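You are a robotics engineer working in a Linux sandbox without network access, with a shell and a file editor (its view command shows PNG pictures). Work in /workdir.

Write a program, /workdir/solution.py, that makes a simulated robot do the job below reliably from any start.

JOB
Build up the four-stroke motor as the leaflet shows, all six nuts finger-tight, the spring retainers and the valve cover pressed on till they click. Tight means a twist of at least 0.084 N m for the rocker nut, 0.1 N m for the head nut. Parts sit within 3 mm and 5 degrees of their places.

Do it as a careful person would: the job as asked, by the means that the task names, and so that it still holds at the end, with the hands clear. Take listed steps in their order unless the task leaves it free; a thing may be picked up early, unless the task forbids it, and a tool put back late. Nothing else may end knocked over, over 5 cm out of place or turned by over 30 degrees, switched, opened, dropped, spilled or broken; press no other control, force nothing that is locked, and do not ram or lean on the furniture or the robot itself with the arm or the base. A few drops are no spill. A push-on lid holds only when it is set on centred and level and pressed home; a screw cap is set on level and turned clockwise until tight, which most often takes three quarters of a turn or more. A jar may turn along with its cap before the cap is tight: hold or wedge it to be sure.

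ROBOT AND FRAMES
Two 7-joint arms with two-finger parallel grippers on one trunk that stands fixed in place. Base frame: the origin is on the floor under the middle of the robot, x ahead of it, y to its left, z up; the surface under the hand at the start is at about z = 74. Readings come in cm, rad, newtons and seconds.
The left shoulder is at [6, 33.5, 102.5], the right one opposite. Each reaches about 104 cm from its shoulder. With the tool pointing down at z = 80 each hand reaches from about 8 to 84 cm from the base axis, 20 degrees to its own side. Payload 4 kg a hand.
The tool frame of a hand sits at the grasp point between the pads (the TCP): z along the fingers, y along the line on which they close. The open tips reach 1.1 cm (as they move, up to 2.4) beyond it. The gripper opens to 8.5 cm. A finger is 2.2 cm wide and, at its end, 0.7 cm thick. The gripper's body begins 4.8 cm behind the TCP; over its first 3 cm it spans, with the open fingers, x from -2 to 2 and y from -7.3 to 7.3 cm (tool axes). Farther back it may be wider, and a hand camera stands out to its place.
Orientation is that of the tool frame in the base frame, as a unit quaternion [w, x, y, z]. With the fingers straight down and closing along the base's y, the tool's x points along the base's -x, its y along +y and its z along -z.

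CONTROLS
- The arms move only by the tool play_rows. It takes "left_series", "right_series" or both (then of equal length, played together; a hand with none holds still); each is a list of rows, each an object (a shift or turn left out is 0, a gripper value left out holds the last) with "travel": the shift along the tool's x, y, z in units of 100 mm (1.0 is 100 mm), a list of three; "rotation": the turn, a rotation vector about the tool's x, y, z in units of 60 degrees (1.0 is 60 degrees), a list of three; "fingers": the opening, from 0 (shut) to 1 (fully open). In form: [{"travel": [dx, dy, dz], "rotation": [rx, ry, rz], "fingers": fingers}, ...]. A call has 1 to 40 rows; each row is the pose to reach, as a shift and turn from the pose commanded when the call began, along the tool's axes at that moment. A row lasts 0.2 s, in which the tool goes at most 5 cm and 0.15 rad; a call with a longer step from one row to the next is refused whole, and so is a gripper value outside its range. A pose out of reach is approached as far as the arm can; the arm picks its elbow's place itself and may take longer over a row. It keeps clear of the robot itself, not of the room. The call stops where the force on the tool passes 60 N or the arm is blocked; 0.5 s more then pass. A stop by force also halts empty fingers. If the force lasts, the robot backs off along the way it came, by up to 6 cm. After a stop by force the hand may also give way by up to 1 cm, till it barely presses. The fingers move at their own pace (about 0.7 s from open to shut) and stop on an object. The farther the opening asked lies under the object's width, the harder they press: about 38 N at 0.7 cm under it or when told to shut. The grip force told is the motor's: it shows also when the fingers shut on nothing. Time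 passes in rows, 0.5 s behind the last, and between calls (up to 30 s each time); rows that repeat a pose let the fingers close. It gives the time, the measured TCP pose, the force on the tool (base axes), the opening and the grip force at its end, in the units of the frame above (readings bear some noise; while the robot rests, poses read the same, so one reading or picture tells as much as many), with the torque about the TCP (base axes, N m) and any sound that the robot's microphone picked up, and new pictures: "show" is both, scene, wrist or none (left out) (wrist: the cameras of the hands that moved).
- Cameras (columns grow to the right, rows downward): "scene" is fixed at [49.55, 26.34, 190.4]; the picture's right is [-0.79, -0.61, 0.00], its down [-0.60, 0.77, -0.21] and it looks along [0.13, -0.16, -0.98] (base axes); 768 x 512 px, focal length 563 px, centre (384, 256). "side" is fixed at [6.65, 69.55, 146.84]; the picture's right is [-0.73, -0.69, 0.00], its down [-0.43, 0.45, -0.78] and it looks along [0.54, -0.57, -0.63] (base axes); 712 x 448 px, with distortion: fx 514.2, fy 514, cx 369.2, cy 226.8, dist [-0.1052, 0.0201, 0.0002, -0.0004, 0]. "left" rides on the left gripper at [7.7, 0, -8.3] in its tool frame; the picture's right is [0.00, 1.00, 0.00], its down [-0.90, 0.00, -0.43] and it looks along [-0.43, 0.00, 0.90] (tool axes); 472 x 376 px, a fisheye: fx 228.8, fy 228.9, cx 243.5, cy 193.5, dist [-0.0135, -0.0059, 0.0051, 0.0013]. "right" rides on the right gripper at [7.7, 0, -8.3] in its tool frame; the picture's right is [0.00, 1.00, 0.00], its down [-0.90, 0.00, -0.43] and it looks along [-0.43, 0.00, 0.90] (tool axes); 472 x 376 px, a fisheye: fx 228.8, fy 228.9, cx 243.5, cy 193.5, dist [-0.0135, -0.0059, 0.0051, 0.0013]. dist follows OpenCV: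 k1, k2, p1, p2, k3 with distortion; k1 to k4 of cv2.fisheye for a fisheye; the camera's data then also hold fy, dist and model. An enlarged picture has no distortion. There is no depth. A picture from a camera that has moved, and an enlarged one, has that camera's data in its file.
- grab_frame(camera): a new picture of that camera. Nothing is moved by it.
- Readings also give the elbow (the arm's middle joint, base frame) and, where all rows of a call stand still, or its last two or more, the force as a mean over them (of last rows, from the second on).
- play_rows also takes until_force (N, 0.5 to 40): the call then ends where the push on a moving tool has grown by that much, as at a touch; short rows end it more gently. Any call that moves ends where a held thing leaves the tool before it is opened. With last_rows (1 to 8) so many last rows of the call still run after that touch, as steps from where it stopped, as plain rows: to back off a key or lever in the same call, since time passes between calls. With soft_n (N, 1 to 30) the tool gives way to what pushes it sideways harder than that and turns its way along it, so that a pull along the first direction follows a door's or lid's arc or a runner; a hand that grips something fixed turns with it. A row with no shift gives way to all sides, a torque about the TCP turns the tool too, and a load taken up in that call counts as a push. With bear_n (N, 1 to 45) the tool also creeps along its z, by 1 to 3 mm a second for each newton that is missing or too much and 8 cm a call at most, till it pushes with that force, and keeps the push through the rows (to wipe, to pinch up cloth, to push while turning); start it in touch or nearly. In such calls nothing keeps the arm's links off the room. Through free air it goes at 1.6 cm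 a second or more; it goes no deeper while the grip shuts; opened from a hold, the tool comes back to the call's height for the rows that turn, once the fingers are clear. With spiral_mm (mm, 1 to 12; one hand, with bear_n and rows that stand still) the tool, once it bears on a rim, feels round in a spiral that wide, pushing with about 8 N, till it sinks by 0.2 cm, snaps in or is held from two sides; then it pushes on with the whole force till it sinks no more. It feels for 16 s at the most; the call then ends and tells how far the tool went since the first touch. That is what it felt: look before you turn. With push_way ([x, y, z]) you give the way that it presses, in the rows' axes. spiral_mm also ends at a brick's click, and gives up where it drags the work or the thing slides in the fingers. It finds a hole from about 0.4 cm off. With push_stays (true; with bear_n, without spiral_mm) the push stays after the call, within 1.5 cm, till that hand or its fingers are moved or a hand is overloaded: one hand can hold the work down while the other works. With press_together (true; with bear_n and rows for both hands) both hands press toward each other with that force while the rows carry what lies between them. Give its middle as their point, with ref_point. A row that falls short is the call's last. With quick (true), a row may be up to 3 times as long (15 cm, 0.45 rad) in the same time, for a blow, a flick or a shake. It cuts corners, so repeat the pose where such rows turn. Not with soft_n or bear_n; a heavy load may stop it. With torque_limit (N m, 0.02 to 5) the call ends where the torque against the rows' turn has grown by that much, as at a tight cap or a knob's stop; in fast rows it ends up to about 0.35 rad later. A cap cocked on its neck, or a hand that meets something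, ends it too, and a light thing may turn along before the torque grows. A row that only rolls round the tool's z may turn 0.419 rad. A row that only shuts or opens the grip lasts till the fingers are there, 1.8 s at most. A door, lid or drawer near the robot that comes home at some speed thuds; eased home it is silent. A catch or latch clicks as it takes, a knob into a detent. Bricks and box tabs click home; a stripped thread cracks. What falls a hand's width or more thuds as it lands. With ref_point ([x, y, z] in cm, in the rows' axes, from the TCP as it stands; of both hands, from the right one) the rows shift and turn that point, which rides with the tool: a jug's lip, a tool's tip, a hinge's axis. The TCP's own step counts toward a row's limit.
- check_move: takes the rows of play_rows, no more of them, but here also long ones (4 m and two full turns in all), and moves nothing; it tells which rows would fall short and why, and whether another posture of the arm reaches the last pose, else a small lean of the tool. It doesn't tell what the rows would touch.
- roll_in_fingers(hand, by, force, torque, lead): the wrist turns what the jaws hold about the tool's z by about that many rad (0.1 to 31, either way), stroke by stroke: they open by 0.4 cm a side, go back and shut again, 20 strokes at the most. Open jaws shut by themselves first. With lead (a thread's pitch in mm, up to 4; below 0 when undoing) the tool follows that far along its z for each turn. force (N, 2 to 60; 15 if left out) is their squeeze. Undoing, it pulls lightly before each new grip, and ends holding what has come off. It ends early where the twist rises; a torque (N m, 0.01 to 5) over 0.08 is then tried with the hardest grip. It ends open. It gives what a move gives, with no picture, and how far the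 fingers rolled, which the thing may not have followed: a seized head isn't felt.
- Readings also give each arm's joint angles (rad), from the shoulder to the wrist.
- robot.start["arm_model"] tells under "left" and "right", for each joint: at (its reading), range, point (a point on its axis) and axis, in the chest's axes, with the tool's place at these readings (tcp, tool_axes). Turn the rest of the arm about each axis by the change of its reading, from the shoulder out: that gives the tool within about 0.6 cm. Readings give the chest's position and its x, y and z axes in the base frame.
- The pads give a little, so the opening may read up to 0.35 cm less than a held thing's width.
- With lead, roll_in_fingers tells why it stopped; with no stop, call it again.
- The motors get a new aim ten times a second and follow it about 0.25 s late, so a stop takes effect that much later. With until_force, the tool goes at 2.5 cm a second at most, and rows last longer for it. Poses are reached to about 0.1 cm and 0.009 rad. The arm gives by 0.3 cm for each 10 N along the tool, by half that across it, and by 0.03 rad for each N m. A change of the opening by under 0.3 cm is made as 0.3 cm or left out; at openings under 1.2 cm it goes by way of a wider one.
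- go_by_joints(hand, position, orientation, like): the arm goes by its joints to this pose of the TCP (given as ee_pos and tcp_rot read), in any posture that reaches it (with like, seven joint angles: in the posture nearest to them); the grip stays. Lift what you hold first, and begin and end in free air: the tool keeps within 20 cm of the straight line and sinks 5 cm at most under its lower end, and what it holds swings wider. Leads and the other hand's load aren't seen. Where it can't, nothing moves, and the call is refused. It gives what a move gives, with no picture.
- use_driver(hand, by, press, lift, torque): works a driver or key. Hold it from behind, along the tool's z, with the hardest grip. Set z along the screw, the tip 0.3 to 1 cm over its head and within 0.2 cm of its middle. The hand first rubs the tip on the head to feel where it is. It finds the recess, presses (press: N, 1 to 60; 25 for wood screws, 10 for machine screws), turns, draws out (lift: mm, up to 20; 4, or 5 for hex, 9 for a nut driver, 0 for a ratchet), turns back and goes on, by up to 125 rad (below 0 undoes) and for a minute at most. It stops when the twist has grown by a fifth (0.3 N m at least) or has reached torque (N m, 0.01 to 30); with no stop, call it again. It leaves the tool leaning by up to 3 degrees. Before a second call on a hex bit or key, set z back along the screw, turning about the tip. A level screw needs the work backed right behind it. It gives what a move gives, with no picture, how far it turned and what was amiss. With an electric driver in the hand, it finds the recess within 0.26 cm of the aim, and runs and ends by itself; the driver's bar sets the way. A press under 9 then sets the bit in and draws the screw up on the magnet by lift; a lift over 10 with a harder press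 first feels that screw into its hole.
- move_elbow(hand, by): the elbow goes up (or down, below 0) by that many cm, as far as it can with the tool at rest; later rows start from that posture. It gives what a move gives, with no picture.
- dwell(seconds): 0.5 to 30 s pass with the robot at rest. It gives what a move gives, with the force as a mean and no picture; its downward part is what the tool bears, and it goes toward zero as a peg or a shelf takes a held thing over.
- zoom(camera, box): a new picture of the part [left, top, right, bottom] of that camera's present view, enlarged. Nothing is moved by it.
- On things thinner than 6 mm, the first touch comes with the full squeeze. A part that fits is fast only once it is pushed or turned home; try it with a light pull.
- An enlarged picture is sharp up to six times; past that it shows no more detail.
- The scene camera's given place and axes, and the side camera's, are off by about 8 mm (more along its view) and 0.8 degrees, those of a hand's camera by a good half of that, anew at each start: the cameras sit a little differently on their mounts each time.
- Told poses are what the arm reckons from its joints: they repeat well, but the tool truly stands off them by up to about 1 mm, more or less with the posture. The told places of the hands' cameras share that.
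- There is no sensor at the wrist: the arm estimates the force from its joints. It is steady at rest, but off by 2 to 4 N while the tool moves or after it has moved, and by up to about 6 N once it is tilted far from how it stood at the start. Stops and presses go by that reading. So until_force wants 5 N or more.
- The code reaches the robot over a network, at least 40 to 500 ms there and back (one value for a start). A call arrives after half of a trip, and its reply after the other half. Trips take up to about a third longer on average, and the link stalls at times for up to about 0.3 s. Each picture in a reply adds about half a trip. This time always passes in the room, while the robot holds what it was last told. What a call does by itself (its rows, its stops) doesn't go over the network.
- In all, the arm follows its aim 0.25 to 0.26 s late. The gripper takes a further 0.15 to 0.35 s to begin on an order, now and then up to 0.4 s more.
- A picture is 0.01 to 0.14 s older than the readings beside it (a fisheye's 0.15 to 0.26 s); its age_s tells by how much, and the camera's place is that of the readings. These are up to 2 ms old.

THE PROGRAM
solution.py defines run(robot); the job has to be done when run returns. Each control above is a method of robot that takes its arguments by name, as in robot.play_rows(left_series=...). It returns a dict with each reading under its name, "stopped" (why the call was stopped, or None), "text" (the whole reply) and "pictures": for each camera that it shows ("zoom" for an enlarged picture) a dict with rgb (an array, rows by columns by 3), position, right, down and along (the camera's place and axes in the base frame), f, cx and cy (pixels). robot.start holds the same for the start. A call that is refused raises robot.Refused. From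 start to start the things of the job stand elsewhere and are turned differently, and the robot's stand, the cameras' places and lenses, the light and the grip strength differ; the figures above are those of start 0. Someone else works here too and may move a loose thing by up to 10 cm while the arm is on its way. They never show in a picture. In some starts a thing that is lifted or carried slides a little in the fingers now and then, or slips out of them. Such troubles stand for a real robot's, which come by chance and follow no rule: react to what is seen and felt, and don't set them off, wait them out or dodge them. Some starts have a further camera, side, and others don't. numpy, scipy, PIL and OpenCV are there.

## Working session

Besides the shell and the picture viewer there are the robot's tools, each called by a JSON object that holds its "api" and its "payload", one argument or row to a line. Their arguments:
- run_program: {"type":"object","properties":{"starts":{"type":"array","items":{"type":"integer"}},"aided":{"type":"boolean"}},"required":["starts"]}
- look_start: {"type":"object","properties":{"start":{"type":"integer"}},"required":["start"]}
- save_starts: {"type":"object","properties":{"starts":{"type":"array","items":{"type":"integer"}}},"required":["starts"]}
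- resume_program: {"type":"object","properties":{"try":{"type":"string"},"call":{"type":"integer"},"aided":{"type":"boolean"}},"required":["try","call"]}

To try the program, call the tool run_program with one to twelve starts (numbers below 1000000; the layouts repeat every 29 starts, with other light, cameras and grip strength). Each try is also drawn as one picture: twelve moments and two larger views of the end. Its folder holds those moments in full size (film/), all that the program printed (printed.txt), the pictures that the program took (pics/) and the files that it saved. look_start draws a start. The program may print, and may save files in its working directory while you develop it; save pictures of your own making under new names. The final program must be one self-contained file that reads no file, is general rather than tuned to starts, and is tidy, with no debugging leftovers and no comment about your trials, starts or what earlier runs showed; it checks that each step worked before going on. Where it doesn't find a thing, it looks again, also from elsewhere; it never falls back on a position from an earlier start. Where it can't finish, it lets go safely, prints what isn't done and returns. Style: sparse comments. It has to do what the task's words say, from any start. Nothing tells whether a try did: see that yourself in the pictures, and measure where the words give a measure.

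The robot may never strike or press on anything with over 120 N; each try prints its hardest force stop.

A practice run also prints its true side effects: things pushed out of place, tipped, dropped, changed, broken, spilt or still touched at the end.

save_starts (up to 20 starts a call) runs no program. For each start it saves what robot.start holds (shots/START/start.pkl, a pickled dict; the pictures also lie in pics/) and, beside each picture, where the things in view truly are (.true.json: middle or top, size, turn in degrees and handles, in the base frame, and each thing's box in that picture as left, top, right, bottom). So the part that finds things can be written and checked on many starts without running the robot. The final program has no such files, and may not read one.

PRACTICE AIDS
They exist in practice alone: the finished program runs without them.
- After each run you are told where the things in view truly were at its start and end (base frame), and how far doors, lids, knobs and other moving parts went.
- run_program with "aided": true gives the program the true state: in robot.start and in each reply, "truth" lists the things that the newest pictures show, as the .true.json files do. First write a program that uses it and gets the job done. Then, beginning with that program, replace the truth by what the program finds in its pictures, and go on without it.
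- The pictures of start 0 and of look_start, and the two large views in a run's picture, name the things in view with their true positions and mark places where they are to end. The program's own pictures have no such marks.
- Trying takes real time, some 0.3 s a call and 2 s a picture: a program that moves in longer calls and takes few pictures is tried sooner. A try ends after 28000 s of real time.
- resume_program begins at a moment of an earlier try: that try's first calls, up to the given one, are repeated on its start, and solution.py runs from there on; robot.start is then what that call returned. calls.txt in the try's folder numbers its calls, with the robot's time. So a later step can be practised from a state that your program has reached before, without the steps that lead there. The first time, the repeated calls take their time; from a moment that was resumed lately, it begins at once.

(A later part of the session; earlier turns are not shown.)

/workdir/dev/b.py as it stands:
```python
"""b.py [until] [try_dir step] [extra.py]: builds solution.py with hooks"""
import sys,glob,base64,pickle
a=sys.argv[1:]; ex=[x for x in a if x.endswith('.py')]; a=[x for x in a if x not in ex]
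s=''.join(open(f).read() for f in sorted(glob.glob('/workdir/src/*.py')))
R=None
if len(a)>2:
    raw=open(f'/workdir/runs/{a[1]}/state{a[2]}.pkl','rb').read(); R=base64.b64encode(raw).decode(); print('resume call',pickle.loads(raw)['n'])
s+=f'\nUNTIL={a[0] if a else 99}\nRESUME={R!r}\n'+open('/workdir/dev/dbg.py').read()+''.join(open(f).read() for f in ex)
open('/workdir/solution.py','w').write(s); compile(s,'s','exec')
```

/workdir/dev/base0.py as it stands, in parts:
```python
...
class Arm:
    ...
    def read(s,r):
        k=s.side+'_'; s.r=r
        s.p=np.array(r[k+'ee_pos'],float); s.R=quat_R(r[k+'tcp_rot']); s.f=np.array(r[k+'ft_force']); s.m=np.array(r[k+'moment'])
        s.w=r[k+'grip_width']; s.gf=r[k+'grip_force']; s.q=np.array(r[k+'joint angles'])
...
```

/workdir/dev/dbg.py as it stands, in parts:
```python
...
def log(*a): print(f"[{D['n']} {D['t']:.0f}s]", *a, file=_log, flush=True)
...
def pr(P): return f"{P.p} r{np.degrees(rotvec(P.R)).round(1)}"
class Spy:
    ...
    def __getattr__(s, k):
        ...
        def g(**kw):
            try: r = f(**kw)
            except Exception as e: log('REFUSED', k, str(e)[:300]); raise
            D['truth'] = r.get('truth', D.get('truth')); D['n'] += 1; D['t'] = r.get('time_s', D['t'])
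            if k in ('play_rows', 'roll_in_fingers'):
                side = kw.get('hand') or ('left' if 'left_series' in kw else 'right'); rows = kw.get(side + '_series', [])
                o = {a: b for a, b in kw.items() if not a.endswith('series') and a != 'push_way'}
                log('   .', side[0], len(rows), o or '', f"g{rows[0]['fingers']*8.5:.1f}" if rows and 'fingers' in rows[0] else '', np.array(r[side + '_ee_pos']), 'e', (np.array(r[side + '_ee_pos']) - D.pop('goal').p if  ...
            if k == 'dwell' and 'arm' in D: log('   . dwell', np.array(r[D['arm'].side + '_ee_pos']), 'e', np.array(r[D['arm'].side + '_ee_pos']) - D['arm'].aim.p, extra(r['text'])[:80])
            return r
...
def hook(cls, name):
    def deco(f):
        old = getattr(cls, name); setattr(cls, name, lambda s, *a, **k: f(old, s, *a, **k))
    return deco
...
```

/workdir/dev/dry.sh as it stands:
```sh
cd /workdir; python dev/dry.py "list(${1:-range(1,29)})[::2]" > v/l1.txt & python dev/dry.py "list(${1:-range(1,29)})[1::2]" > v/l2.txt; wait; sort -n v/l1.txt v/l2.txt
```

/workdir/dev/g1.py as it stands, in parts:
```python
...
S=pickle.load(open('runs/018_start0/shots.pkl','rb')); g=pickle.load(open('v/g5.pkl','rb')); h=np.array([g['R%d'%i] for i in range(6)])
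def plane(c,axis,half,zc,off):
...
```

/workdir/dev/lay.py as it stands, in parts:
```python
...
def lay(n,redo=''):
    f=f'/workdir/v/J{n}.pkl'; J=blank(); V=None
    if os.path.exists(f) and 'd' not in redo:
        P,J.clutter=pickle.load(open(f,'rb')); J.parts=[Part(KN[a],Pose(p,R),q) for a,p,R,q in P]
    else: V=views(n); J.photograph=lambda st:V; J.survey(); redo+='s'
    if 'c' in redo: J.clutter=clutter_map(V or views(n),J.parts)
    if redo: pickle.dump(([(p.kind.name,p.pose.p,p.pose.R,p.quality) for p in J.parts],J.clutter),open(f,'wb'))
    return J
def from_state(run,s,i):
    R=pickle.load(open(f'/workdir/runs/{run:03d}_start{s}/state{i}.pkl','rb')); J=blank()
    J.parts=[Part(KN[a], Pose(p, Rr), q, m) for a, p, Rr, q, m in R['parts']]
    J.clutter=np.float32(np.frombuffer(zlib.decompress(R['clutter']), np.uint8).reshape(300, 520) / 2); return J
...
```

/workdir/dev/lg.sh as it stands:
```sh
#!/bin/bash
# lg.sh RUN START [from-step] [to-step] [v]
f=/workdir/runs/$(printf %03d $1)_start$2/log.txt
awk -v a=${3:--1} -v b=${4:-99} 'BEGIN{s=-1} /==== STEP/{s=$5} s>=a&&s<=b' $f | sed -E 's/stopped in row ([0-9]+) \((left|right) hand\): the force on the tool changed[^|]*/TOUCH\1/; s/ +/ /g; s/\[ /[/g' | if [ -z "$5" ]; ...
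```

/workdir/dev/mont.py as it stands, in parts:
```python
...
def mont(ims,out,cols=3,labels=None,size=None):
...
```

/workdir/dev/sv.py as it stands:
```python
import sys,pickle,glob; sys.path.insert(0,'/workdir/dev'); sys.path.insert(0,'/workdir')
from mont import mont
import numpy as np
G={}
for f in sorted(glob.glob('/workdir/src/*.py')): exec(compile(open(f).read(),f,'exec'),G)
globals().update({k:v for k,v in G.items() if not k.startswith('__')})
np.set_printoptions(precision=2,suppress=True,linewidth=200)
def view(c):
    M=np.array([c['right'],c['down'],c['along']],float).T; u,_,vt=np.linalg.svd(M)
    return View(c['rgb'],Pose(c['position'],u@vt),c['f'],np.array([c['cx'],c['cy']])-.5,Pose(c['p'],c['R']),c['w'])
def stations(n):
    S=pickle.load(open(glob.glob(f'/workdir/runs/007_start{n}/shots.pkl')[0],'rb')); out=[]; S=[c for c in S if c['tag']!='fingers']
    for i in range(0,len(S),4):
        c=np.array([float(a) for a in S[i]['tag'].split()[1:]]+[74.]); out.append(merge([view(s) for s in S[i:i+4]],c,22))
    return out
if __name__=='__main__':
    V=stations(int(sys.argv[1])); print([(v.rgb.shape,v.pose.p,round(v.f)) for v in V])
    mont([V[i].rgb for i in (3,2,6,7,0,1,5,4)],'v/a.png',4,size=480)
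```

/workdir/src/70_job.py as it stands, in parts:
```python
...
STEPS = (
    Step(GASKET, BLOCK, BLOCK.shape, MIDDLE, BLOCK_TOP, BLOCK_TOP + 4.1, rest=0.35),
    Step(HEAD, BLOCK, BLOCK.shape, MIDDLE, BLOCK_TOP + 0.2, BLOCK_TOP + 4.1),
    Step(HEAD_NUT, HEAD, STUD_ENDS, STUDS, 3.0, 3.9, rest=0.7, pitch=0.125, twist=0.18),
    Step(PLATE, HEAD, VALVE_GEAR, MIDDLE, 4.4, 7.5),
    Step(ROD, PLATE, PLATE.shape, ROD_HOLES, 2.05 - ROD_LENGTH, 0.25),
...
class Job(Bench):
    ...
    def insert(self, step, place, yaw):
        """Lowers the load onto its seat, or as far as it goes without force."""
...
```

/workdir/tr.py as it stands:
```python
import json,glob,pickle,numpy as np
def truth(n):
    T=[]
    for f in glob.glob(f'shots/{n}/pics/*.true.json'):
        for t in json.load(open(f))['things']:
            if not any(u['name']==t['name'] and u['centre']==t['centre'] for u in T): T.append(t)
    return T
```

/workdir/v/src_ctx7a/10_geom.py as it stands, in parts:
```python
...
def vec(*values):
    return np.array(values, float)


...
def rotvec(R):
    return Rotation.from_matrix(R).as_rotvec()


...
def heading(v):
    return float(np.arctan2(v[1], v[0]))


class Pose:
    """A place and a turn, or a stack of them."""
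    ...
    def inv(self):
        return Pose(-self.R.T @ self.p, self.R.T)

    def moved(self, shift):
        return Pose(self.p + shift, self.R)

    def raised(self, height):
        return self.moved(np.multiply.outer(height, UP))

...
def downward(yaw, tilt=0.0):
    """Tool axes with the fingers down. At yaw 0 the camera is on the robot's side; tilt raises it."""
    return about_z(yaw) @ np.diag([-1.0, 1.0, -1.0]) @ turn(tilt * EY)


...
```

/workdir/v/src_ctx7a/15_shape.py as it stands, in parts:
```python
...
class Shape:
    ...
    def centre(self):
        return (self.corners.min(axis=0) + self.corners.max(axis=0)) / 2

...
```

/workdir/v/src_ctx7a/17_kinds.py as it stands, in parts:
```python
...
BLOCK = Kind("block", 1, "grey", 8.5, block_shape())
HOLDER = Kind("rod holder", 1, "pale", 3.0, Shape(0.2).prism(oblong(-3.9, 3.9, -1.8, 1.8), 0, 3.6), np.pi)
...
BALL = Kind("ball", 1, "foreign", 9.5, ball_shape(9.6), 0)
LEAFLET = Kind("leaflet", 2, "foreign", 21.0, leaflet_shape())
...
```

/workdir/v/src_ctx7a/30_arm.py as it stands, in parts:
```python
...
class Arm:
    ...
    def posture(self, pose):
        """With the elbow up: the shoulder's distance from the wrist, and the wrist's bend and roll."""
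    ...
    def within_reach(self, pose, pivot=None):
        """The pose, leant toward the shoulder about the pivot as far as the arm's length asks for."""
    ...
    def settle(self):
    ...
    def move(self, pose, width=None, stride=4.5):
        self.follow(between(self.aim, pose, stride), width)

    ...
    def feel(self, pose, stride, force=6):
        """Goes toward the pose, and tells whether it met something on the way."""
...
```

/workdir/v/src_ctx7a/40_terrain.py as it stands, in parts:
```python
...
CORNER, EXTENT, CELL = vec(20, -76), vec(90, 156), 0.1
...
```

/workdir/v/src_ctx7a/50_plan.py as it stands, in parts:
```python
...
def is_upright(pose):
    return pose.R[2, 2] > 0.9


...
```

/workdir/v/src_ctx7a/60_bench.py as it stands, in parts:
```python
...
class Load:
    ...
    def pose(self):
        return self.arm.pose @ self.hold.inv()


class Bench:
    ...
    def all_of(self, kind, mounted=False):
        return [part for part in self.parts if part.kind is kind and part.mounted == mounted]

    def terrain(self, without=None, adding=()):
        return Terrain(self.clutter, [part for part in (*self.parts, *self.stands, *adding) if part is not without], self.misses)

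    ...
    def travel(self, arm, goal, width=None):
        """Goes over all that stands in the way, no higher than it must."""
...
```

```bash
cd /workdir; W=200 dev/lg.sh 32 36 3 3 v | tail -n +14 | sed -E 's/stopped in row ([0-9]+) \((left|right) hand\): /S\1 /' | cut -c1-190
```

```text
[284 580s] . l 5 [65.89 1.48 90.99] e [-0.01 -0.04 -0.01] F [-0.8 0.8 0.2] M-0.07 w 1.27 16.5 q7 -2.6 
[285 582s] . l 5 [65.85 1.52 90.61] e [-0.07 -0.03 -0.09] F [0.7 -0.5 -1.6] M-0.10 w 1.27 16.7 q7 -2.6 
[286 584s] . l 5 {'until_force': 6} [65.94 1.54 90.26] e [0.02 -0.01 0.16] F [0.6 0.5 0.3] M-0.17 w 1.27 16.4 q7 -2.6 
[287 584s] bottom head nut q 0.71 d(base) [0.02 -0.02 -0.04] d(tool) [-0.02 0.01 0.05] r(tool) [-0. -0. 0.] at [65.82 1.73 87.07] TRUE head nut [-0.02 0.07 0.03] y150.0 t0 [87.1, 88.7]
[287 584s] seat err [0.07 -0.01 -0.04]
[288 586s] . l 2 [65.93 1.54 90.26] e [0.01 -0.01 0.24] F [0.3 0.7 1.7] M-0.15 w 1.27 16.0 q7 -2.6 
[289 597s] . l 39 {'torque_limit': 0.2} [66.09 1.87 90.1 ] e [0.08 0.04 0.17] F [1.7 2.5 2.2] M-0.07 w 1.27 16.7 q7 2.0 
[290 599s] . l 5 {'until_force': 6} [66.1 1.87 90.11] e [0.09 0.04 -0.32] F [3.1 1.6 -4.4] M-0.07 w 1.27 16.5 q7 2.0 
[290 599s] STARTED 0.09698504344662373
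[291 601s] . l 1 g2.0 [66.1 1.87 90.1 ] e [0.09 0.04 -0.33] F [-0.8 1.1 -1.2] M-0.10 w 1.96 0.1 q7 2.0 
[292 606s] . l 13 [65.85 1.74 90.14] e [-0.02 -0.03 -0.07] F [-1.8 -0.5 0. ] M-0.15 w 1.96 0.0 q7 -1.6 
[293 608s] . l 1 g1.1 [65.8 1.78 90.18] e [-0.07 0.01 -0.03] F [-0.5 -0.9 0. ] M-0.12 w 1.27 18.4 q7 -1.6 
[294 614s] . l 13 {'torque_limit': 0.15} [65.82 1.82 90.06] e [-0.05 0.05 -0.06] F [-0.5 1.6 1.3] M-0.19 w 1.27 18.7 q7 2.4 
[295 616s] . l 1 g2.0 [65.82 1.82 90.06] e [-0.05 0.05 -0.06] F [-0.6 1.8 1.2] M-0.18 w 2.03 0.1 q7 2.4 
[296 622s] . l 16 [65.78 1.77 90.08] e [-0.04 -0.01 -0.04] F [-1.9 1.2 -3. ] M-0.14 w 2.03 0.1 q7 -2.4 
[297 624s] . l 1 g1.1 [65.82 1.81 90.06] e [-0. 0.03 -0.06] F [-2.2 0.9 -3.7] M-0.11 w 1.27 16.3 q7 -2.4 
[298 630s] . l 15 {'torque_limit': 0.15} [65.8 1.78 89.94] e [-0.02 -0. -0.08] F [-1.8 1.9 0.1] M-0.02 w 1.31 16.3 q7 2.4 
[299 632s] . l 1 g2.0 [65.8 1.78 89.94] e [-0.02 -0. -0.08] F [-1.3 1.8 -1.4] M-0.11 w 1.96 0.1 q7 2.4 
[300 639s] . l 16 [65.8 1.73 89.95] e [-0.03 -0.06 -0.07] F [-1. -0.5 0. ] M-0.16 w 1.96 0.1 q7 -2.3 
[301 640s] . l 1 g1.1 [65.83 1.76 89.97] e [0. -0.03 -0.05] F [-0.8 -0.3 -0.1] M-0.15 w 1.27 18.7 q7 -2.3 
[302 648s] . l 15 {'torque_limit': 0.15} [65.81 1.84 89.91] e [-0.02 0.05 -0. ] F [-3.4 1.2 0.3] M0.05 w 1.27 18.9 q7 1.0 S12 the torque grew by the amount asked; RESYNC
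[303 649s] . l 1 g2.0 [65.81 1.84 89.92] e [0. 0. 0.01] F [-3.4 0.6 0.2] M0.05 w 2.03 0.1 q7 1.0 
[304 654s] . l 10 [65.79 1.73 89.92] e [-0.03 -0.05 -0.02] F [-2.6 1. -0.3] M-0.09 w 2.03 0.2 q7 -1.8 
[305 655s] . l 1 g1.1 [65.83 1.75 89.95] e [0.01 -0.03 0.01] F [-1.8 1.3 0.5] M-0.01 w 1.27 18.7 q7 -1.8 
[306 661s] . l 13 {'torque_limit': 0.15} [65.84 1.77 89.82] e [0.02 -0.01 -0.03] F [-0.2 1.7 0.2] M-0.10 w 1.31 18.5 q7 2.3 
[307 662s] . l 1 g2.0 [65.84 1.77 89.83] e [0.02 -0.01 -0.02] F [0.2 1.3 0.2] M-0.09 w 2.03 0.0 q7 2.3 
[308 668s] . l 16 [65.85 1.78 89.9 ] e [0.02 -0. 0.05] F [0.4 1.4 0.3] M-0.14 w 2.03 0.2 q7 -2.3 
[309 670s] . l 1 g1.1 [65.84 1.79 89.85] e [0.01 0.01 0. ] F [0.4 2.1 0. ] M-0.16 w 1.27 18.8 q7 -2.3 
[310 677s] . l 15 {'torque_limit': 0.15} [65.78 1.83 89.74] e [-0.05 0.05 -0.01] F [0.3 1.6 -0.4] M-0.21 w 1.27 19.0 q7 0.8 S11 the torque grew by the amount asked; RESYNC
[311 678s] . l 1 g2.0 [65.79 1.83 89.75] e [0.01 0. 0.01] F [0.4 1.2 -0.4] M-0.20 w 2.03 0.2 q7 0.8 
[312 682s] . l 10 [65.84 1.76 89.77] e [0. -0.03 -0.01] F [-0.1 1.5 -1.4] M-0.06 w 2.03 0.1 q7 -2.0 
[313 684s] . l 1 g1.1 [65.84 1.77 89.82] e [0. -0.02 0.04] F [0.1 1.4 -1.1] M-0.07 w 1.27 15.9 q7 -2.0 
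[314 690s] . l 14 {'torque_limit': 0.15} [65.85 1.79 89.7 ] e [0.01 0. 0.01] F [-0.1 0.3 0.1] M-0.13 w 1.27 18.6 q7 2.3 
[315 692s] . l 1 g2.0 [65.86 1.8 89.71] e [0.02 0.01 0.02] F [0.1 1. 0.2] M-0.12 w 2.03 0.0 q7 2.3 
[316 698s] . l 16 [65.87 1.76 89.69] e [0.03 -0.03 0. ] F [-0.5 2.2 -1.2] M-0.07 w 2.03 0.2 q7 -2.3 
[317 700s] . l 1 g1.1 [65.87 1.77 89.67] e [0.03 -0.02 -0.02] F [-0.7 1.6 -1.2] M-0.03 w 1.31 17.9 q7 -2.3 
[318 706s] . l 15 {'torque_limit': 0.15} [65.83 1.79 89.54] e [-0.01 0. -0.04] F [-0.5 0.8 -1.3] M-0.17 w 1.27 17.8 q7 2.3 
[319 708s] . l 1 g2.0 [65.83 1.79 89.55] e [-0.01 0. -0.03] F [0. 1.6 -1.2] M-0.15 w 2.03 0.1 q7 2.3 
[320 714s] . l 16 [65.82 1.78 89.62] e [-0.03 -0.02 0.01] F [0.9 1. -1.6] M-0.07 w 2.03 0.1 q7 -2.3 
[321 716s] . l 1 g1.1 [65.84 1.79 89.66] e [-0.01 -0.01 0.05] F [0.9 1.2 -1.6] M-0.06 w 1.31 19.0 q7 -2.3 
[322 718s] . l 15 {'torque_limit': 0.15} [65.89 1.86 89.6 ] e [0.04 0.06 0.1 ] F [2.1 1.8 0.7] M-0.08 w 1.31 19.0 q7 -1.2 S6 the torque grew by the amount asked; RESYNC
[323 720s] . l 1 g2.0 [65.75 1.78 89.64] e [-0.14 -0.08 0.04] F [0.1 1.4 0.8] M-0.03 w 2.03 0.1 q7 -1.2 
[324 722s] . l 5 [65.72 1.75 89.61] e [-0.12 -0.04 0. ] F [1. 0.1 -0.7] M-0.01 w 2.03 0.0 q7 -0.4 
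[325 734s] . l 0 {'hand': 'left', 'by': 4.0, 'lead': 1.25, 'torque': 0.18} [65.75 1.81 89.64] e F [-1.1 0.7 -0.9] M-0.04 w 2.13 0.0 q7 -0.3 fingers rolled: 0.035 | strokes: 2 | stopped: the 
[326 745s] . l 0 {'hand': 'left', 'by': 4.0, 'lead': 1.25, 'torque': 0.18} [65.74 1.82 89.65] e F [0.2 0.3 2. ] M-0.12 w 2.03 0.0 q7 -0.2 fingers rolled: 0.035 | strokes: 2 | stopped: the tw
[327 747s] . l 5 [65.8 1.8 92.62] e [0.06 -0.02 -0.03] F [-0.8 1.7 -2.4] M-0.07 w 2.03 0.2 q7 -0.2 
[328 749s] . dwell [65.79 1.81 92.6 ] e [0.05 -0.01 -0.05] 
[328 749s] TIGHT True
[329 749s] check head nut q 0.8 d(base) [0.06 0.03 -0.12] d(tool) [0.04 -0.05 0.12] r(tool) [-0.1 -0.2 -35.9] at [65.82 1.76 86.29] TRUE head nut [-0.02 0.04 0.11] y125.0 t0 [86.3, 88.0]
```

```bash
cd /workdir; grep -h "END real" runs/032_start*/log.txt | cut -c1-70; grep -h "==== STEP" runs/032_start36/log.txt | cut -c1-80; awk '{print $NF}' runs/032_start36/calls.txt | sort | uniq -c
```

```text
[988 2766s] END real 4743 cpu 88 mem 291 {'OPENBLAS_NUM_THREADS': '1',
[1200 2380s] END real 3853 cpu 119 mem 339 {'OPENBLAS_NUM_THREADS': '1
[812 1394s] END real 1612 cpu 75 mem 299 {'OPENBLAS_NUM_THREADS': '1',
[865 2172s] END real 3287 cpu 89 mem 287 {'OPENBLAS_NUM_THREADS': '1',
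[978 2379s] END real 3694 cpu 106 mem 286 {'OPENBLAS_NUM_THREADS': '1'
[920 2270s] END real 3493 cpu 99 mem 287 {'OPENBLAS_NUM_THREADS': '1',
[944 2618s] END real 4716 cpu 87 mem 293 {'OPENBLAS_NUM_THREADS': '1',
[893 2043s] END real 3335 cpu 93 mem 289 {'OPENBLAS_NUM_THREADS': '1',
[850 2182s] END real 3546 cpu 79 mem 283 {'OPENBLAS_NUM_THREADS': '1',
[1948 3463s] END real 4987 cpu 198 mem 336 {'OPENBLAS_NUM_THREADS': '1
[1788 2923s] END real 4771 cpu 248 mem 348 {'OPENBLAS_NUM_THREADS': '1
[1038 2088s] END real 3337 cpu 104 mem 286 {'OPENBLAS_NUM_THREADS': '1
[132 147s] ==== STEP 0 gasket (0, 0) real 341
[157 226s] ==== STEP 1 head (0, 0) real 417
[215 361s] ==== STEP 2 head nut (-5.2, 3.8) real 549
[272 552s] ==== STEP 3 head nut (5.2, 3.8) real 805
[329 749s] ==== STEP 4 head nut (-5.2, -3.8) real 1067
[389 976s] ==== STEP 5 head nut (5.2, -3.8) real 1355
[446 1185s] ==== STEP 6 guide plate (0, 0) real 1645
[467 1228s] ==== STEP 7 push rod (-1.9, 2.6) real 1692
[491 1278s] ==== STEP 8 push rod (1.9, 2.6) real 1750
[514 1322s] ==== STEP 9 spring (-1.9, -2.6) real 1800
[537 1369s] ==== STEP 10 spring (1.9, -2.6) real 1852
[560 1412s] ==== STEP 11 retainer (-1.9, -2.6) real 1904
[588 1465s] ==== STEP 12 retainer (1.9, -2.6) real 1968
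[616 1516s] ==== STEP 13 rocker (-1.9, 0.0) real 2043
[638 1561s] ==== STEP 14 rocker (1.9, 0.0) real 2104
[660 1603s] ==== STEP 15 rocker nut (-1.9, 0.0) real 2159
[745 1844s] ==== STEP 16 rocker nut (1.9, 0.0) real 2669
[834 2108s] ==== STEP 17 cover (0, 0) real 3199
    121 dwell
      2 go_by_joints
    545 play_rows
     15 roll_in_fingers
    182 zoom
```

```bash
cd /workdir
cat > /tmp/a.py <<'E'
from lay import *
P=[]
for n in range(1,29):
    J=lay(n); b=J.all_of(BLOCK)[0].pose.p
    for p in J.parts:
        if p.kind.grips or p.kind is HOLDER: P.append((*p.centre[:2],*(p.centre-b)[:2]))
P=np.array(P); print(P.min(0),P.max(0),np.hypot(*P[:,2:].T).max())
ims=[]
for n in (1,14,15,16,28,3):
    J=lay(n); b=J.all_of(BLOCK)[0].pose.p
    T=J.terrain(); im=cv2.applyColorMap(np.uint8(np.sqrt(T.layers[0]/3000)*255),cv2.COLORMAP_TURBO)[...,::-1]
    i,j=((vec(50,b[1]-25)-CORNER)/CELL).astype(int)
    im=np.ascontiguousarray(im[i:i+450,j:j+500][::-1,::-1]); cv2.putText(im,f'{n} {b[:2].round(1)}',(5,440),0,.7,(255,255,255),2); ims.append(im)
    print(n,[(p.kind.name,p.centre[:2].round(1).tolist(),round(np.degrees(heading(p.pose.R[:,2]))) if not is_upright(p.pose) else '') for p in J.parts if p.centre[0]>71 and p.kind.grips], [(p.kind.name,p.pose.p[:2].round(1).tolist()) for p in J.parts if p.kind in (BALL,LEAFLET)])
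Image.fromarray(np.vstack([np.hstack(ims[:3]),np.hstack(ims[3:])])).save('v/a.png')
E
cp /tmp/a.py dev/a1.py; python dev/a1.py
```

```text
[ 33.42 -46.42 -28.62 -43.33] [90.39 61.25 28.44 47.38] 48.10974711817211
1 [('gasket', [72.5, 15.7], ''), ('cover', [74.3, 29.4], ''), ('spring', [76.5, -27.9], ''), ('retainer', [75.0, -1.3], ''), ('rocker', [78.0, -10.4], ''), ('head nut', [75.2, 5.6], ''), ('head nut', [77.1, -22.3], '')] [('ball', [88.9, -25.7]), ('leaflet', [82.5, 10.6]), ('leaflet', [82.6, -71.0])]
14 [('gasket', [75.3, 28.7], ''), ('cover', [72.9, 46.3], ''), ('retainer', [85.3, -33.4], ''), ('spring', [75.3, 18.0], ''), ('retainer', [76.3, 3.0], ''), ('rocker nut', [71.2, 18.3], -10), ('push rod', [75.8, -33.3], ''), ('push rod', [76.2, -28.6], '')] [('ball', [87.6, -17.3]), ('leaflet', [83.1, 26.6]), ('leaflet', [82.7, -61.0])]
15 [('cover', [73.6, 61.2], ''), ('rocker nut', [73.6, 2.0], -81), ('push rod', [72.3, -17.7], ''), ('push rod', [72.3, -13.0], '')] [('ball', [83.0, -3.9]), ('leaflet', [78.6, 31.9]), ('leaflet', [77.5, -50.9])]
16 [('cover', [76.2, 45.3], ''), ('spring', [73.2, -30.3], ''), ('retainer', [75.2, 20.0], ''), ('spring', [78.0, 5.7], ''), ('rocker nut', [74.6, 14.6], -84), ('head nut', [73.1, -7.6], ''), ('head nut', [71.7, -2.4], ''), ('push rod', [77.3, -22.4], ''), ('push rod', [77.4, -17.7], '')] [('ball', [88.4, -10.2]), ('leaflet', [82.5, -55.8]), ('leaflet', [83.3, 28.3])]
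28 [('cover', [72.2, 36.4], ''), ('retainer', [83.7, -41.2], ''), ('rocker', [74.3, -9.7], ''), ('head nut', [78.0, 3.6], ''), ('head nut', [76.6, -15.4], ''), ('rocker nut', [77.1, -0.8], 130), ('push rod', [73.0, -32.4], '')] [('ball', [87.8, -20.1]), ('leaflet', [83.2, 19.3]), ('leaflet', [82.7, -66.0])]
3 [('gasket', [75.7, 31.1], ''), ('rocker', [72.5, -3.7], ''), ('retainer', [74.6, 1.8], ''), ('rocker nut', [83.5, -28.2], 58), ('push rod', [71.9, -21.1], ''), ('push rod', [71.6, -16.4], '')] [('ball', [88.3, -11.8]), ('leaflet', [83.2, 28.9]), ('leaflet', [82.8, -55.8])]
```

View /workdir/v/a.png

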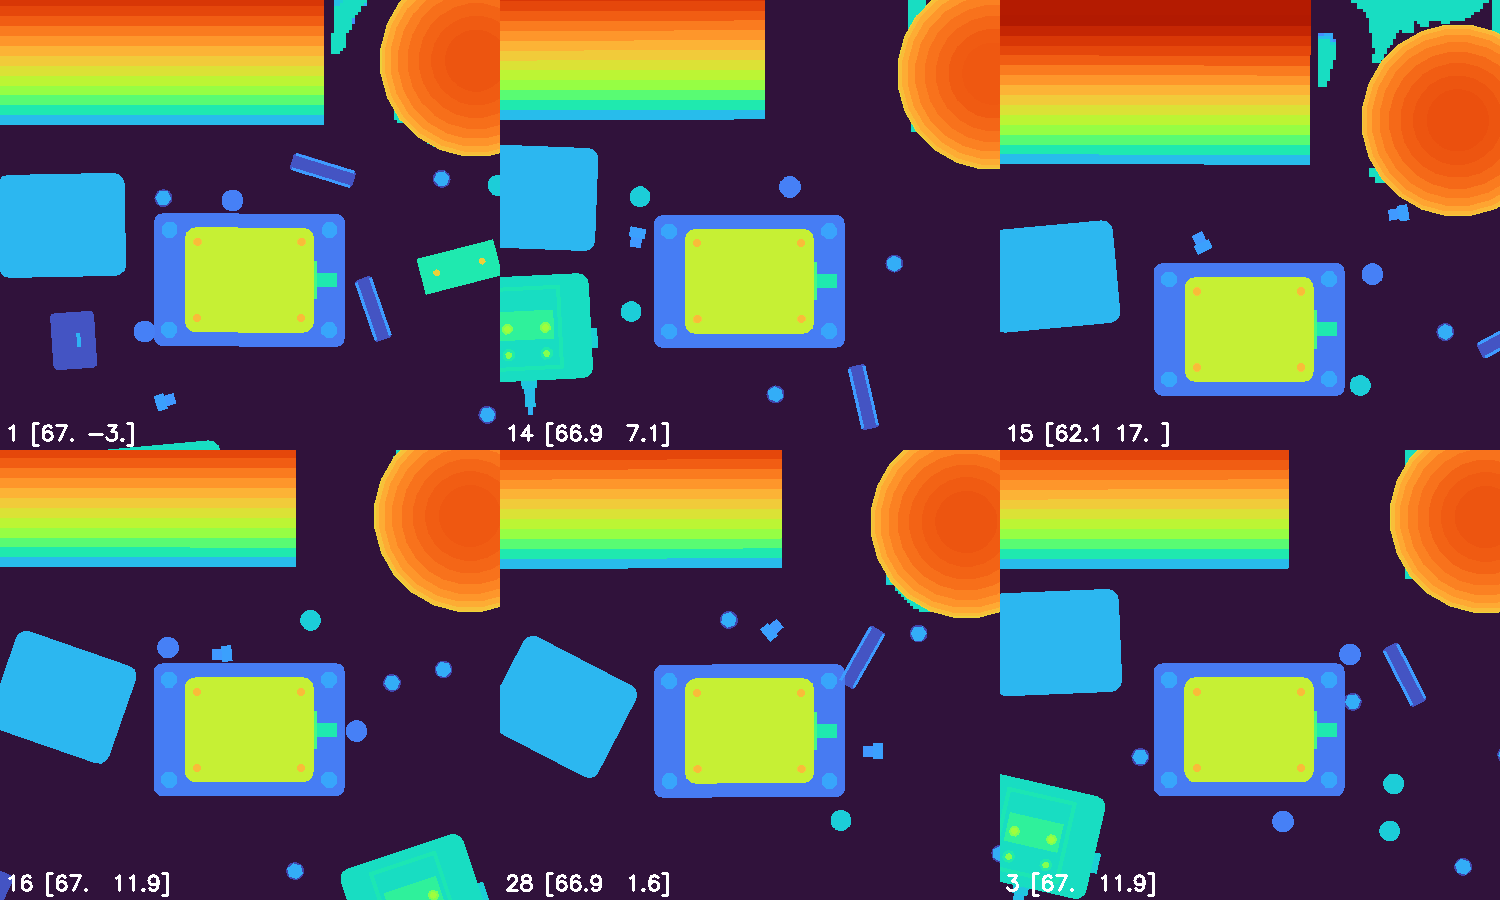

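```bash
cd /workdir; time bash dev/dry.sh "[15,16,28,3]"
```

```text
3 retainer(75,2)l SH c16 r12.5 g0 s7/4; head nut(70,2)r SH c5 r1.0 g0 s9/9; retainer(58,8)l SH c5 r1.0 g0 s0/0; |; head nut(64,23)l SH c5 r1.0 g0 s20/20; push rod(72,-16)l c9 r0.0 g0 s25/25; push rod(72,-21)r c9 r0.0 g0 s25/25; rocker nut(83,-28)r SH c4 r1.8 g1 s12/10; 24s
15 RAKE rocker nut(74,2) None; rocker nut(71,22)l SH c7 r4.2 g1 s6/0; |; push rod(72,-18)r c9 r0.0 g0 s25/25; push rod(72,-13)r c8 r0.0 g0 s20/20; spring(70,-24)r SH c1 r0.0 g0 s0/0; retainer(64,-21)r SH c2 r0.0 g0 s0/0; RAKE rocker nut(74,2) None; FAIL there is no way to take the rocker nut [[74.0, 2.0]]; 46s
16 spring(78,6)l SH c4 r1.0 g0 s12/12; retainer(75,20)l SH c7 r2.5 g0 s0/0; retainer(67,1)r SH c4 r1.0 g0 s4/4; RAKE rocker nut(75,15) None; |; head nut(73,-8)r SH c3 r0.0 g0 s16/16; push rod(77,-22)r c10 r0.0 g0 s30/30; push rod(77,-18)r c9 r0.0 g0 s25/25; spring(73,-30)r SH c1 r0.0 g0 s2/2; rocker(69,-17)r SH c1 r0.0 g0 s0/0; rocker nut(42,-19)l SH c1 r0.0 g2 s0/0; RAKE rocker nut(75,15) None; FAIL there is no way to take the rocker nut [[75.0, 15.0]]; 36s
28 rocker(74,-10)r SH c3 r1.0 g0 s4/4; head nut(78,4)l SH c7 r4.6 g0 s11/9; rocker nut(77,-1)r SH c12 r7.7 g2 s23/15; |; head nut(77,-15)r SH c7 r2.2 g0 s25/25; guide plate(50,41)l c8 r0.0 g0 s6/6; RAKE retainer(84,-41) ([-10.3, 4.8, 0.0], 21); 24s
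real	1m11.932s
user	2m9.419s
sys	0m1.385s
```

```bash
cd /workdir; cat dev/mv.py | head -40; cat dev/ed.py; cat dev/g1.py | head -50; ls runs/006_start0 | head
```

```text
"""mv.py RUN START 'tags or call numbers' [cols] [size] [raw]"""
from ov import *
from PIL import Image
KN={k.name:k for k in LARGE+SMALL+(ROD,BALL,LEAFLET,GASKET_STAND)}
def rd(run,s): return f'/workdir/runs/{run:03d}_start{s}'
def metas(run,s):
    M=pickle.load(open(rd(run,s)+'/meta.pkl','rb')); Z=sorted(glob.glob(rd(run,s)+'/pics/*_zoom.png'),key=lambda f:int(f.split('/')[-1].split('_')[0]))
    calls=[int(l.split()[0]) for l in open(rd(run,s)+'/calls.txt') if l.rstrip().endswith('zoom')][-len(Z):]; F=dict(zip(calls,Z))
    for m in M: m['file']=F.get(m['n'])
    return M
def mview(m): return View(np.array(Image.open(m['file']).convert('RGB')),Pose(*m['cam']),m['f'],m['c'],Pose(*m['tool']),m['w'])
def mscreens(m,v): return [(KN[a].shape,Pose(p,R)) for a,p,R in m['others'] if norm(p-m['after'][0])<25]+[v.hand]
def overlay(m,pose=None,raw=False,k=1):
    v=mview(m); return draw(v,[] if raw else [(KN[m['kind']].shape,pose or Pose(*m['after']),mscreens(m,v))],k=k)
def pick(run,s,what):
    M=metas(run,s); return [m for w in what.split(',') for m in M if str(m['n'])==w or w==m['tag'] or w==m['tag']+':'+m['kind'] or w==m['kind']]
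if __name__=='__main__':
    a=sys.argv; M=[dict(m,s=s) for s in a[2].split(',') for m in pick(int(a[1]),s,a[3])]
    mont([overlay(m,raw=len(a)>6) for m in M],'v/a.png',int(a[4]) if len(a)>4 else 3,[f"{m['s']}:{m['n']} {m['tag']} {m['kind']} {m['q']}" for m in M],int(a[5]) if len(a)>5 else 520)
def surveys(run,s,k=0):
    f=sorted(glob.glob(rd(run,s)+'/survey*.pkl'),key=lambda f:int(f.split('survey')[-1][:-4]))[k]
    return [unpack(dict(d,rgb=cv2.imdecode(d['rgb'],1))) for d in pickle.load(open(f,'rb'))]
def crops(V,xy,half=9,n=4,mask=None,items=()):
    c=np.array([*xy,76.]); o=[]
    for v in sorted(V,key=lambda v:np.abs(v.pixel(c)/v.rgb.shape[0]-.5).max())[:n]:
        im=draw(v,items,k=1,gamma=1) if not mask else np.uint8(v.rgb*(.35+.65*v.mask(mask)[...,None]))
        u=v.pixel(c).astype(int); h=int(half*v.scale(c)); o.append(np.pad(im,((2*h,2*h),(2*h,2*h),(0,0)))[u[1]+h:u[1]+3*h,u[0]+h:u[0]+3*h])
    return o
def rep(f,a,b,n=None):
    f='/workdir/src/'+f; s=open(f).read(); assert a in s,a
    open(f,'w').write(s.replace(a,b))
def block(f,start,end,new):
    f='/workdir/src/'+f; s=open(f).read(); i=s.index(start); j=s.index(end,i+1) if end else len(s)
    open(f,'w').write(s[:i]+new+s[j:])
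import sys; sys.path.insert(0,'/workdir/dev')
from sv import *
S=pickle.load(open('runs/018_start0/shots.pkl','rb')); g=pickle.load(open('v/g5.pkl','rb')); h=np.array([g['R%d'%i] for i in range(6)])
def plane(c,axis,half,zc,off):
    v=view(c); v.pose=v.pose@Pose(h[:3],turn(h[3:])); n=620; a=(np.arange(n)-n/2)*2*half/n; A,B=np.meshgrid(a,a+zc)
    P=np.stack([A,0*A+off,B] if axis==0 else [0*A+off,A,B],-1); im=v.sample(v.rgb,v.pixel(v.tool(P))); im=(255*(im/255.)**.55).astype(np.uint8)
    st=1 if half<8 else 2
    for k in range(-40,40,st):
        i=int(round(k*n/2/half+n/2)); j=int(round((k-zc)*n/2/half+n/2)); col=(255,255,0) if k==0 else (0,255,255)
        if 0<=i<n: im[::4,i]=col; cv2.putText(im,str(k),(i+2,10),0,.35,(255,255,0))
        if 0<=j<n: im[j,::4]=col; cv2.putText(im,str(k),(2,j-2),0,.35,(255,255,0))
    print(v.tool.inv()(v.pose.p)); return im
mont([plane(S[0],1,7,-3,1),plane(S[2],0,7,-3,1.3),plane(S[3],0,15,-10,0)],"v/a.png",3)
calls.txt
film
film.png
log.txt
pics
printed.txt
shots.pkl
solution.py
```

```bash
cd /workdir; python - <<'E'
import re
s=open('dev/g1.py').read()
s=s[:s.index('mont([plane')]+'print(len(S))\nmont([plane(S[3],0,12,-12,0),plane(S[2],0,12,-9,0),plane(S[0],1,12,-9,0),plane(S[1],1,12,-12,0)],"v/a.png",2)\n'
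open('dev/g4.py','w').write(s)
E
python dev/g4.py
```

```text
8
[-0.22 33.08 -3.23]
[-0.22 33.08 -3.23]
[33.08  0.32 -3.31]
[33.08  0.32 -3.31]
```

View /workdir/v/a.png

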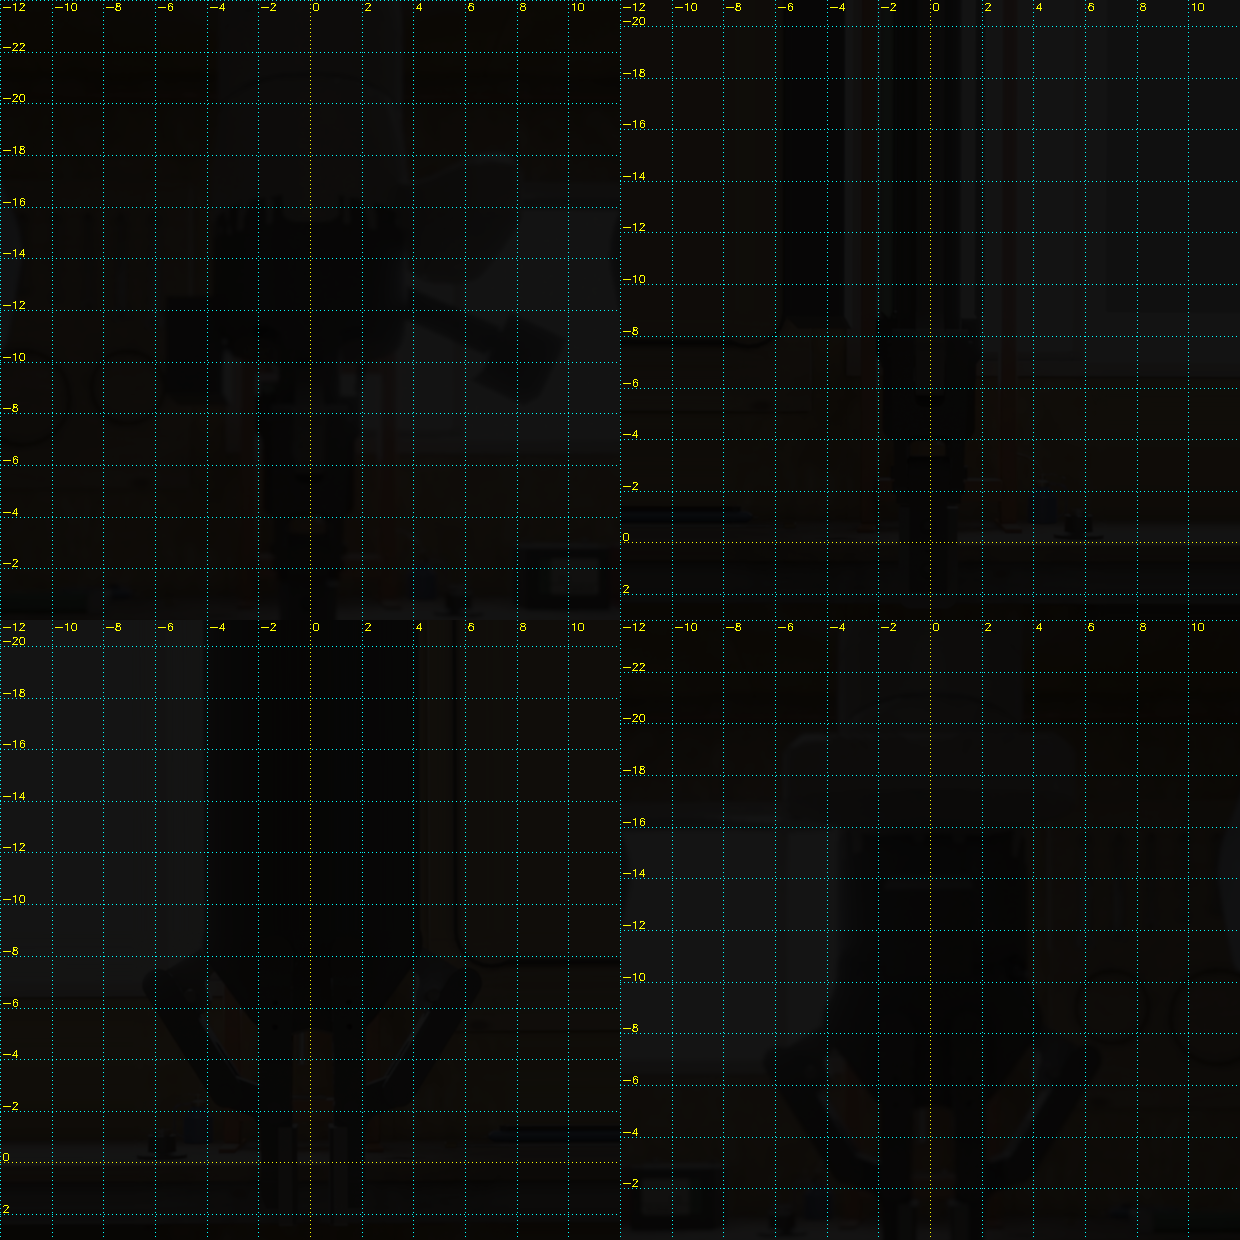

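```bash
cd /workdir; sed -i 's/im=v.sample(v.rgb,v.pixel(v.tool(P)));/im=100*v.sample(v.rgb,v.pixel(v.tool(P)));/; s/^mont.*/mont([plane(S[3],0,9,-12,0),plane(S[1],1,9,-12,0)],"v\/a.png",2)/; s/n=620/n=760/' dev/g4.py; sed -i 's/"v\/a.png",2)/"v\/a.png",2,None,760)/' dev/g4.py; python dev/g4.py
```

```text
8
[-0.22 33.08 -3.23]
[33.08  0.32 -3.31]
```

View /workdir/v/a.png

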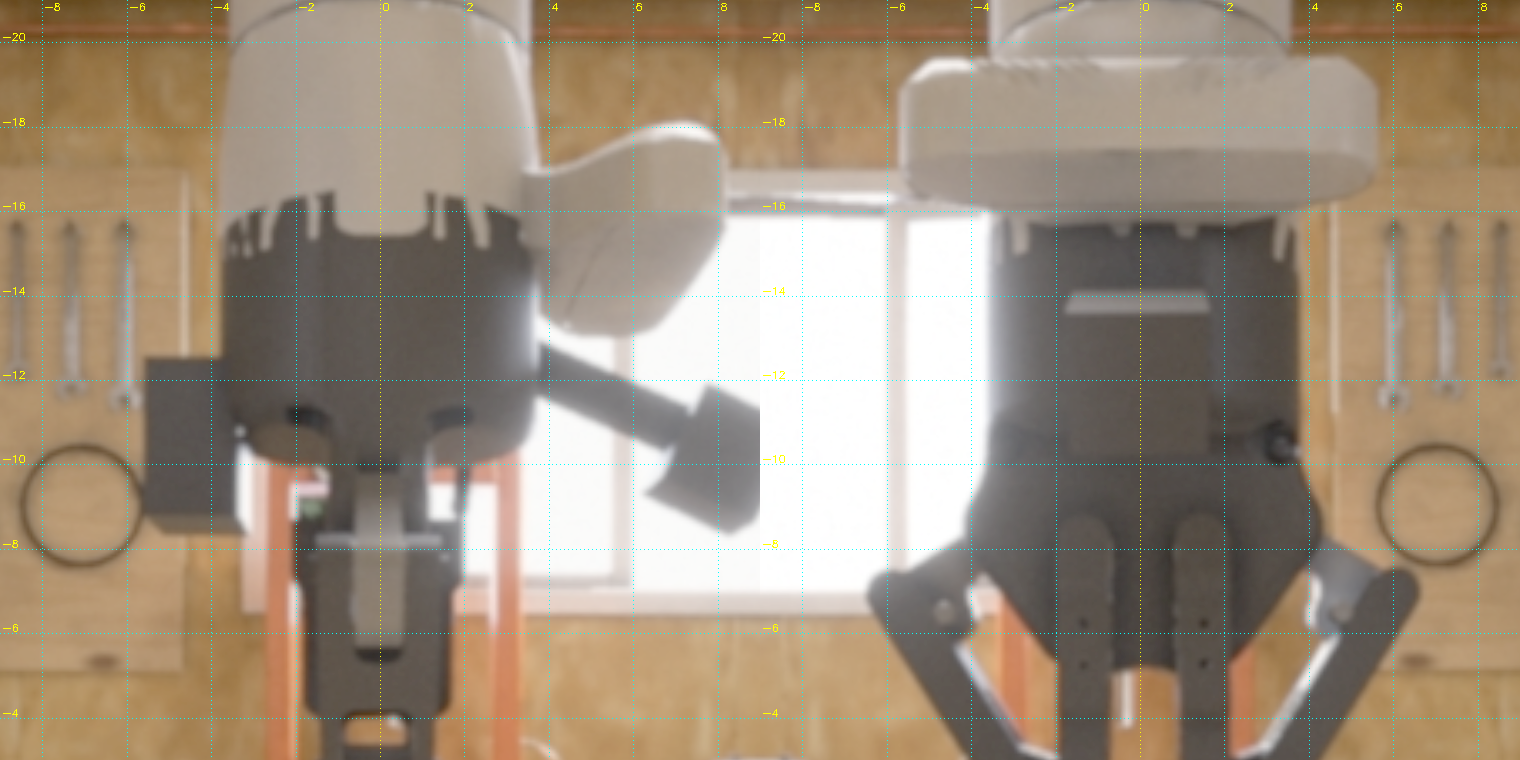

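```bash
cd /workdir; sed -i "s/'q7 %.1f' % r\[side + '_joint angles'\]\[6\]/'q', np.array(r[side + '_joint angles']).round(1)/" dev/dbg.py; grep -c "joint angles'\]).round" dev/dbg.py
cat > dev/e30.py <<'E'

@hook(Job, 'mount')
def _(old, s, step, place):
    global SPAN
    if step is not STEPS[0]: return
    arm = s.arms[1]; B = s.all_of(BLOCK)[0].pose
    R = downward(B.yaw + np.pi / 2 + np.pi)
    log('block', pr(B))
    for h in (1.35, 2.3, 3.3):
        a = Pose(B(vec(0, -5.2 - 4.5, h)), R)
        s.travel(arm, a.raised(1.5), 8.5); arm.move(a, stride=.5); arm.settle()
        arm.feel(Pose(B(vec(0, -5.2 - 1.2, h)), R), .1, 7); arm.settle()
        log('TOUCH h', h, B.inv()(arm.pose.p) + (0, 5.2, 0), arm.force)
        arm.move(a, stride=.5)
    s.travel(arm, Pose((70, -22, 84), downward(np.pi, .1)), 2)
    for SPAN in (72.6, 72.9, 73.1, 73.25, 73.4):
        for p in ((78, -14, 84), (78.5, -13.5, 82), (78.5, -13.5, 84)):
            P = Pose(p, downward(np.pi)).moved(vec(1.5, 0, 0)); P = arm.within_reach(P)
            try: arm.move(P, stride=.6); arm.settle()
            except Trouble as e: log(e)
            log('SPAN', SPAN, arm.posture(P)[0], arm.pose.p - P.p, np.degrees(rotvec(arm.pose.R @ P.R.T)), arm.force)
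E
python dev/b.py 99 032_start57 0 dev/e30.py; python - <<'E'
import sys; sys.path.insert(0,'dev')
from lay import *
J=from_state(32,57,0); print([(p.kind.name,p.centre[:2].round().tolist()) for p in J.parts])
E
```

```text
1
resume call 133
[('ball', [88.0, -20.0]), ('leaflet', [93.0, 19.0]), ('leaflet', [92.0, -66.0]), ('block', [67.0, 2.0]), ('head', [41.0, 20.0]), ('gasket', [69.0, 21.0]), ('cover', [72.0, 37.0]), ('guide plate', [50.0, 41.0]), ('peg stand', [74.0, -45.0]), ('rod holder', [72.0, -30.0]), ('spring', [58.0, -7.0]), ('spring', [42.0, -18.0]), ('retainer', [84.0, -41.0]), ('rocker', [53.0, -31.0]), ('rocker', [74.0, -10.0]), ('retainer', [48.0, -1.0]), ('head nut', [78.0, 4.0]), ('head nut', [47.0, 7.0]), ('head nut', [55.0, -24.0]), ('head nut', [77.0, -15.0]), ('rocker nut', [65.0, -11.0]), ('rocker nut', [77.0, -1.0]), ('push rod', [73.0, -32.0]), ('push rod', [70.0, -28.0])]
```

{"api": "resume_program", "payload": {
  "try": "runs/032_start57",
  "call": 133
}}

```text
start 57: the program ran to its end; ended at 201 s after 63 calls; force stops 0; side effects: none; picture: runs/033_start57/film.png
truly, at the start (base frame, cm): head gasket middle [69.4, 20.5, 75.7], turned -117.0 degrees; cylinder head middle [41.1, 19.9, 77.7], turned -142.0 degrees; guide plate middle [50.1, 40.9, 74.8], turned -44.0 degrees; push rod middle [70.4, -28.3, 80.1], turned -59.0 degrees; blue valve spring middle [42.4, -18.1, 75.2], turned 74.0 degrees; rocker arm middle [74.4, -9.8, 74.6], turned -120.0 degrees; push rod middle [72.9, -32.6, 80.1], turned -59.0 degrees; blue valve spring middle [58.0, -7.4, 75.2], turned -125.0 degrees; rocker arm middle [53.0, -31.5, 74.6], turned -116.0 degrees; head nut middle [76.8, -15.4, 74.8], turned -120.0 degrees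; head nut middle [47.4, 7.3, 74.8], turned -92.0 degrees; head nut middle [78.1, 3.6, 74.8], turned -107.0 degrees; head nut middle [54.7, -23.6, 74.8], turned -30.0 degrees; spring retainer middle [47.9, -1.4, 74.4], turned 122.0 degrees; spring retainer middle [83.8, -41.3, 74.4], turned 160.0 degrees; rocker nut middle [77.1, -0.7, 74.6], turned -51.0 degrees
truly, at the end (base frame, cm): head gasket middle [69.4, 20.5, 75.7], turned -117.0 degrees; cylinder head middle [41.1, 19.9, 77.7], turned -142.0 degrees; guide plate middle [50.1, 40.9, 74.8], turned -44.0 degrees; push rod middle [70.4, -28.3, 80.1], turned -59.0 degrees; blue valve spring middle [42.4, -18.1, 75.2], turned 74.0 degrees; rocker arm middle [74.4, -9.8, 74.6], turned -120.0 degrees; push rod middle [72.9, -32.6, 80.1], turned -59.0 degrees; blue valve spring middle [58.0, -7.4, 75.2], turned -125.0 degrees; rocker arm middle [53.0, -31.5, 74.6], turned -116.0 degrees; head nut middle [76.8, -15.4, 74.8], turned -120.0 degrees; head nut middle [47.4, 7.3, 74.8], turned -92.0 degrees; head nut middle [78.1, 3.6, 74.8], turned -107.0 degrees; head nut middle [54.7, -23.6, 74.8], turned -30.0 degrees; spring retainer middle [47.9, -1.4, 74.4], turned 122.0 degrees; spring retainer middle [83.8, -41.3, 74.4], turned 160.0 degrees; rocker nut middle [77.1, -0.7, 74.6], turned -51.0 degrees
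```

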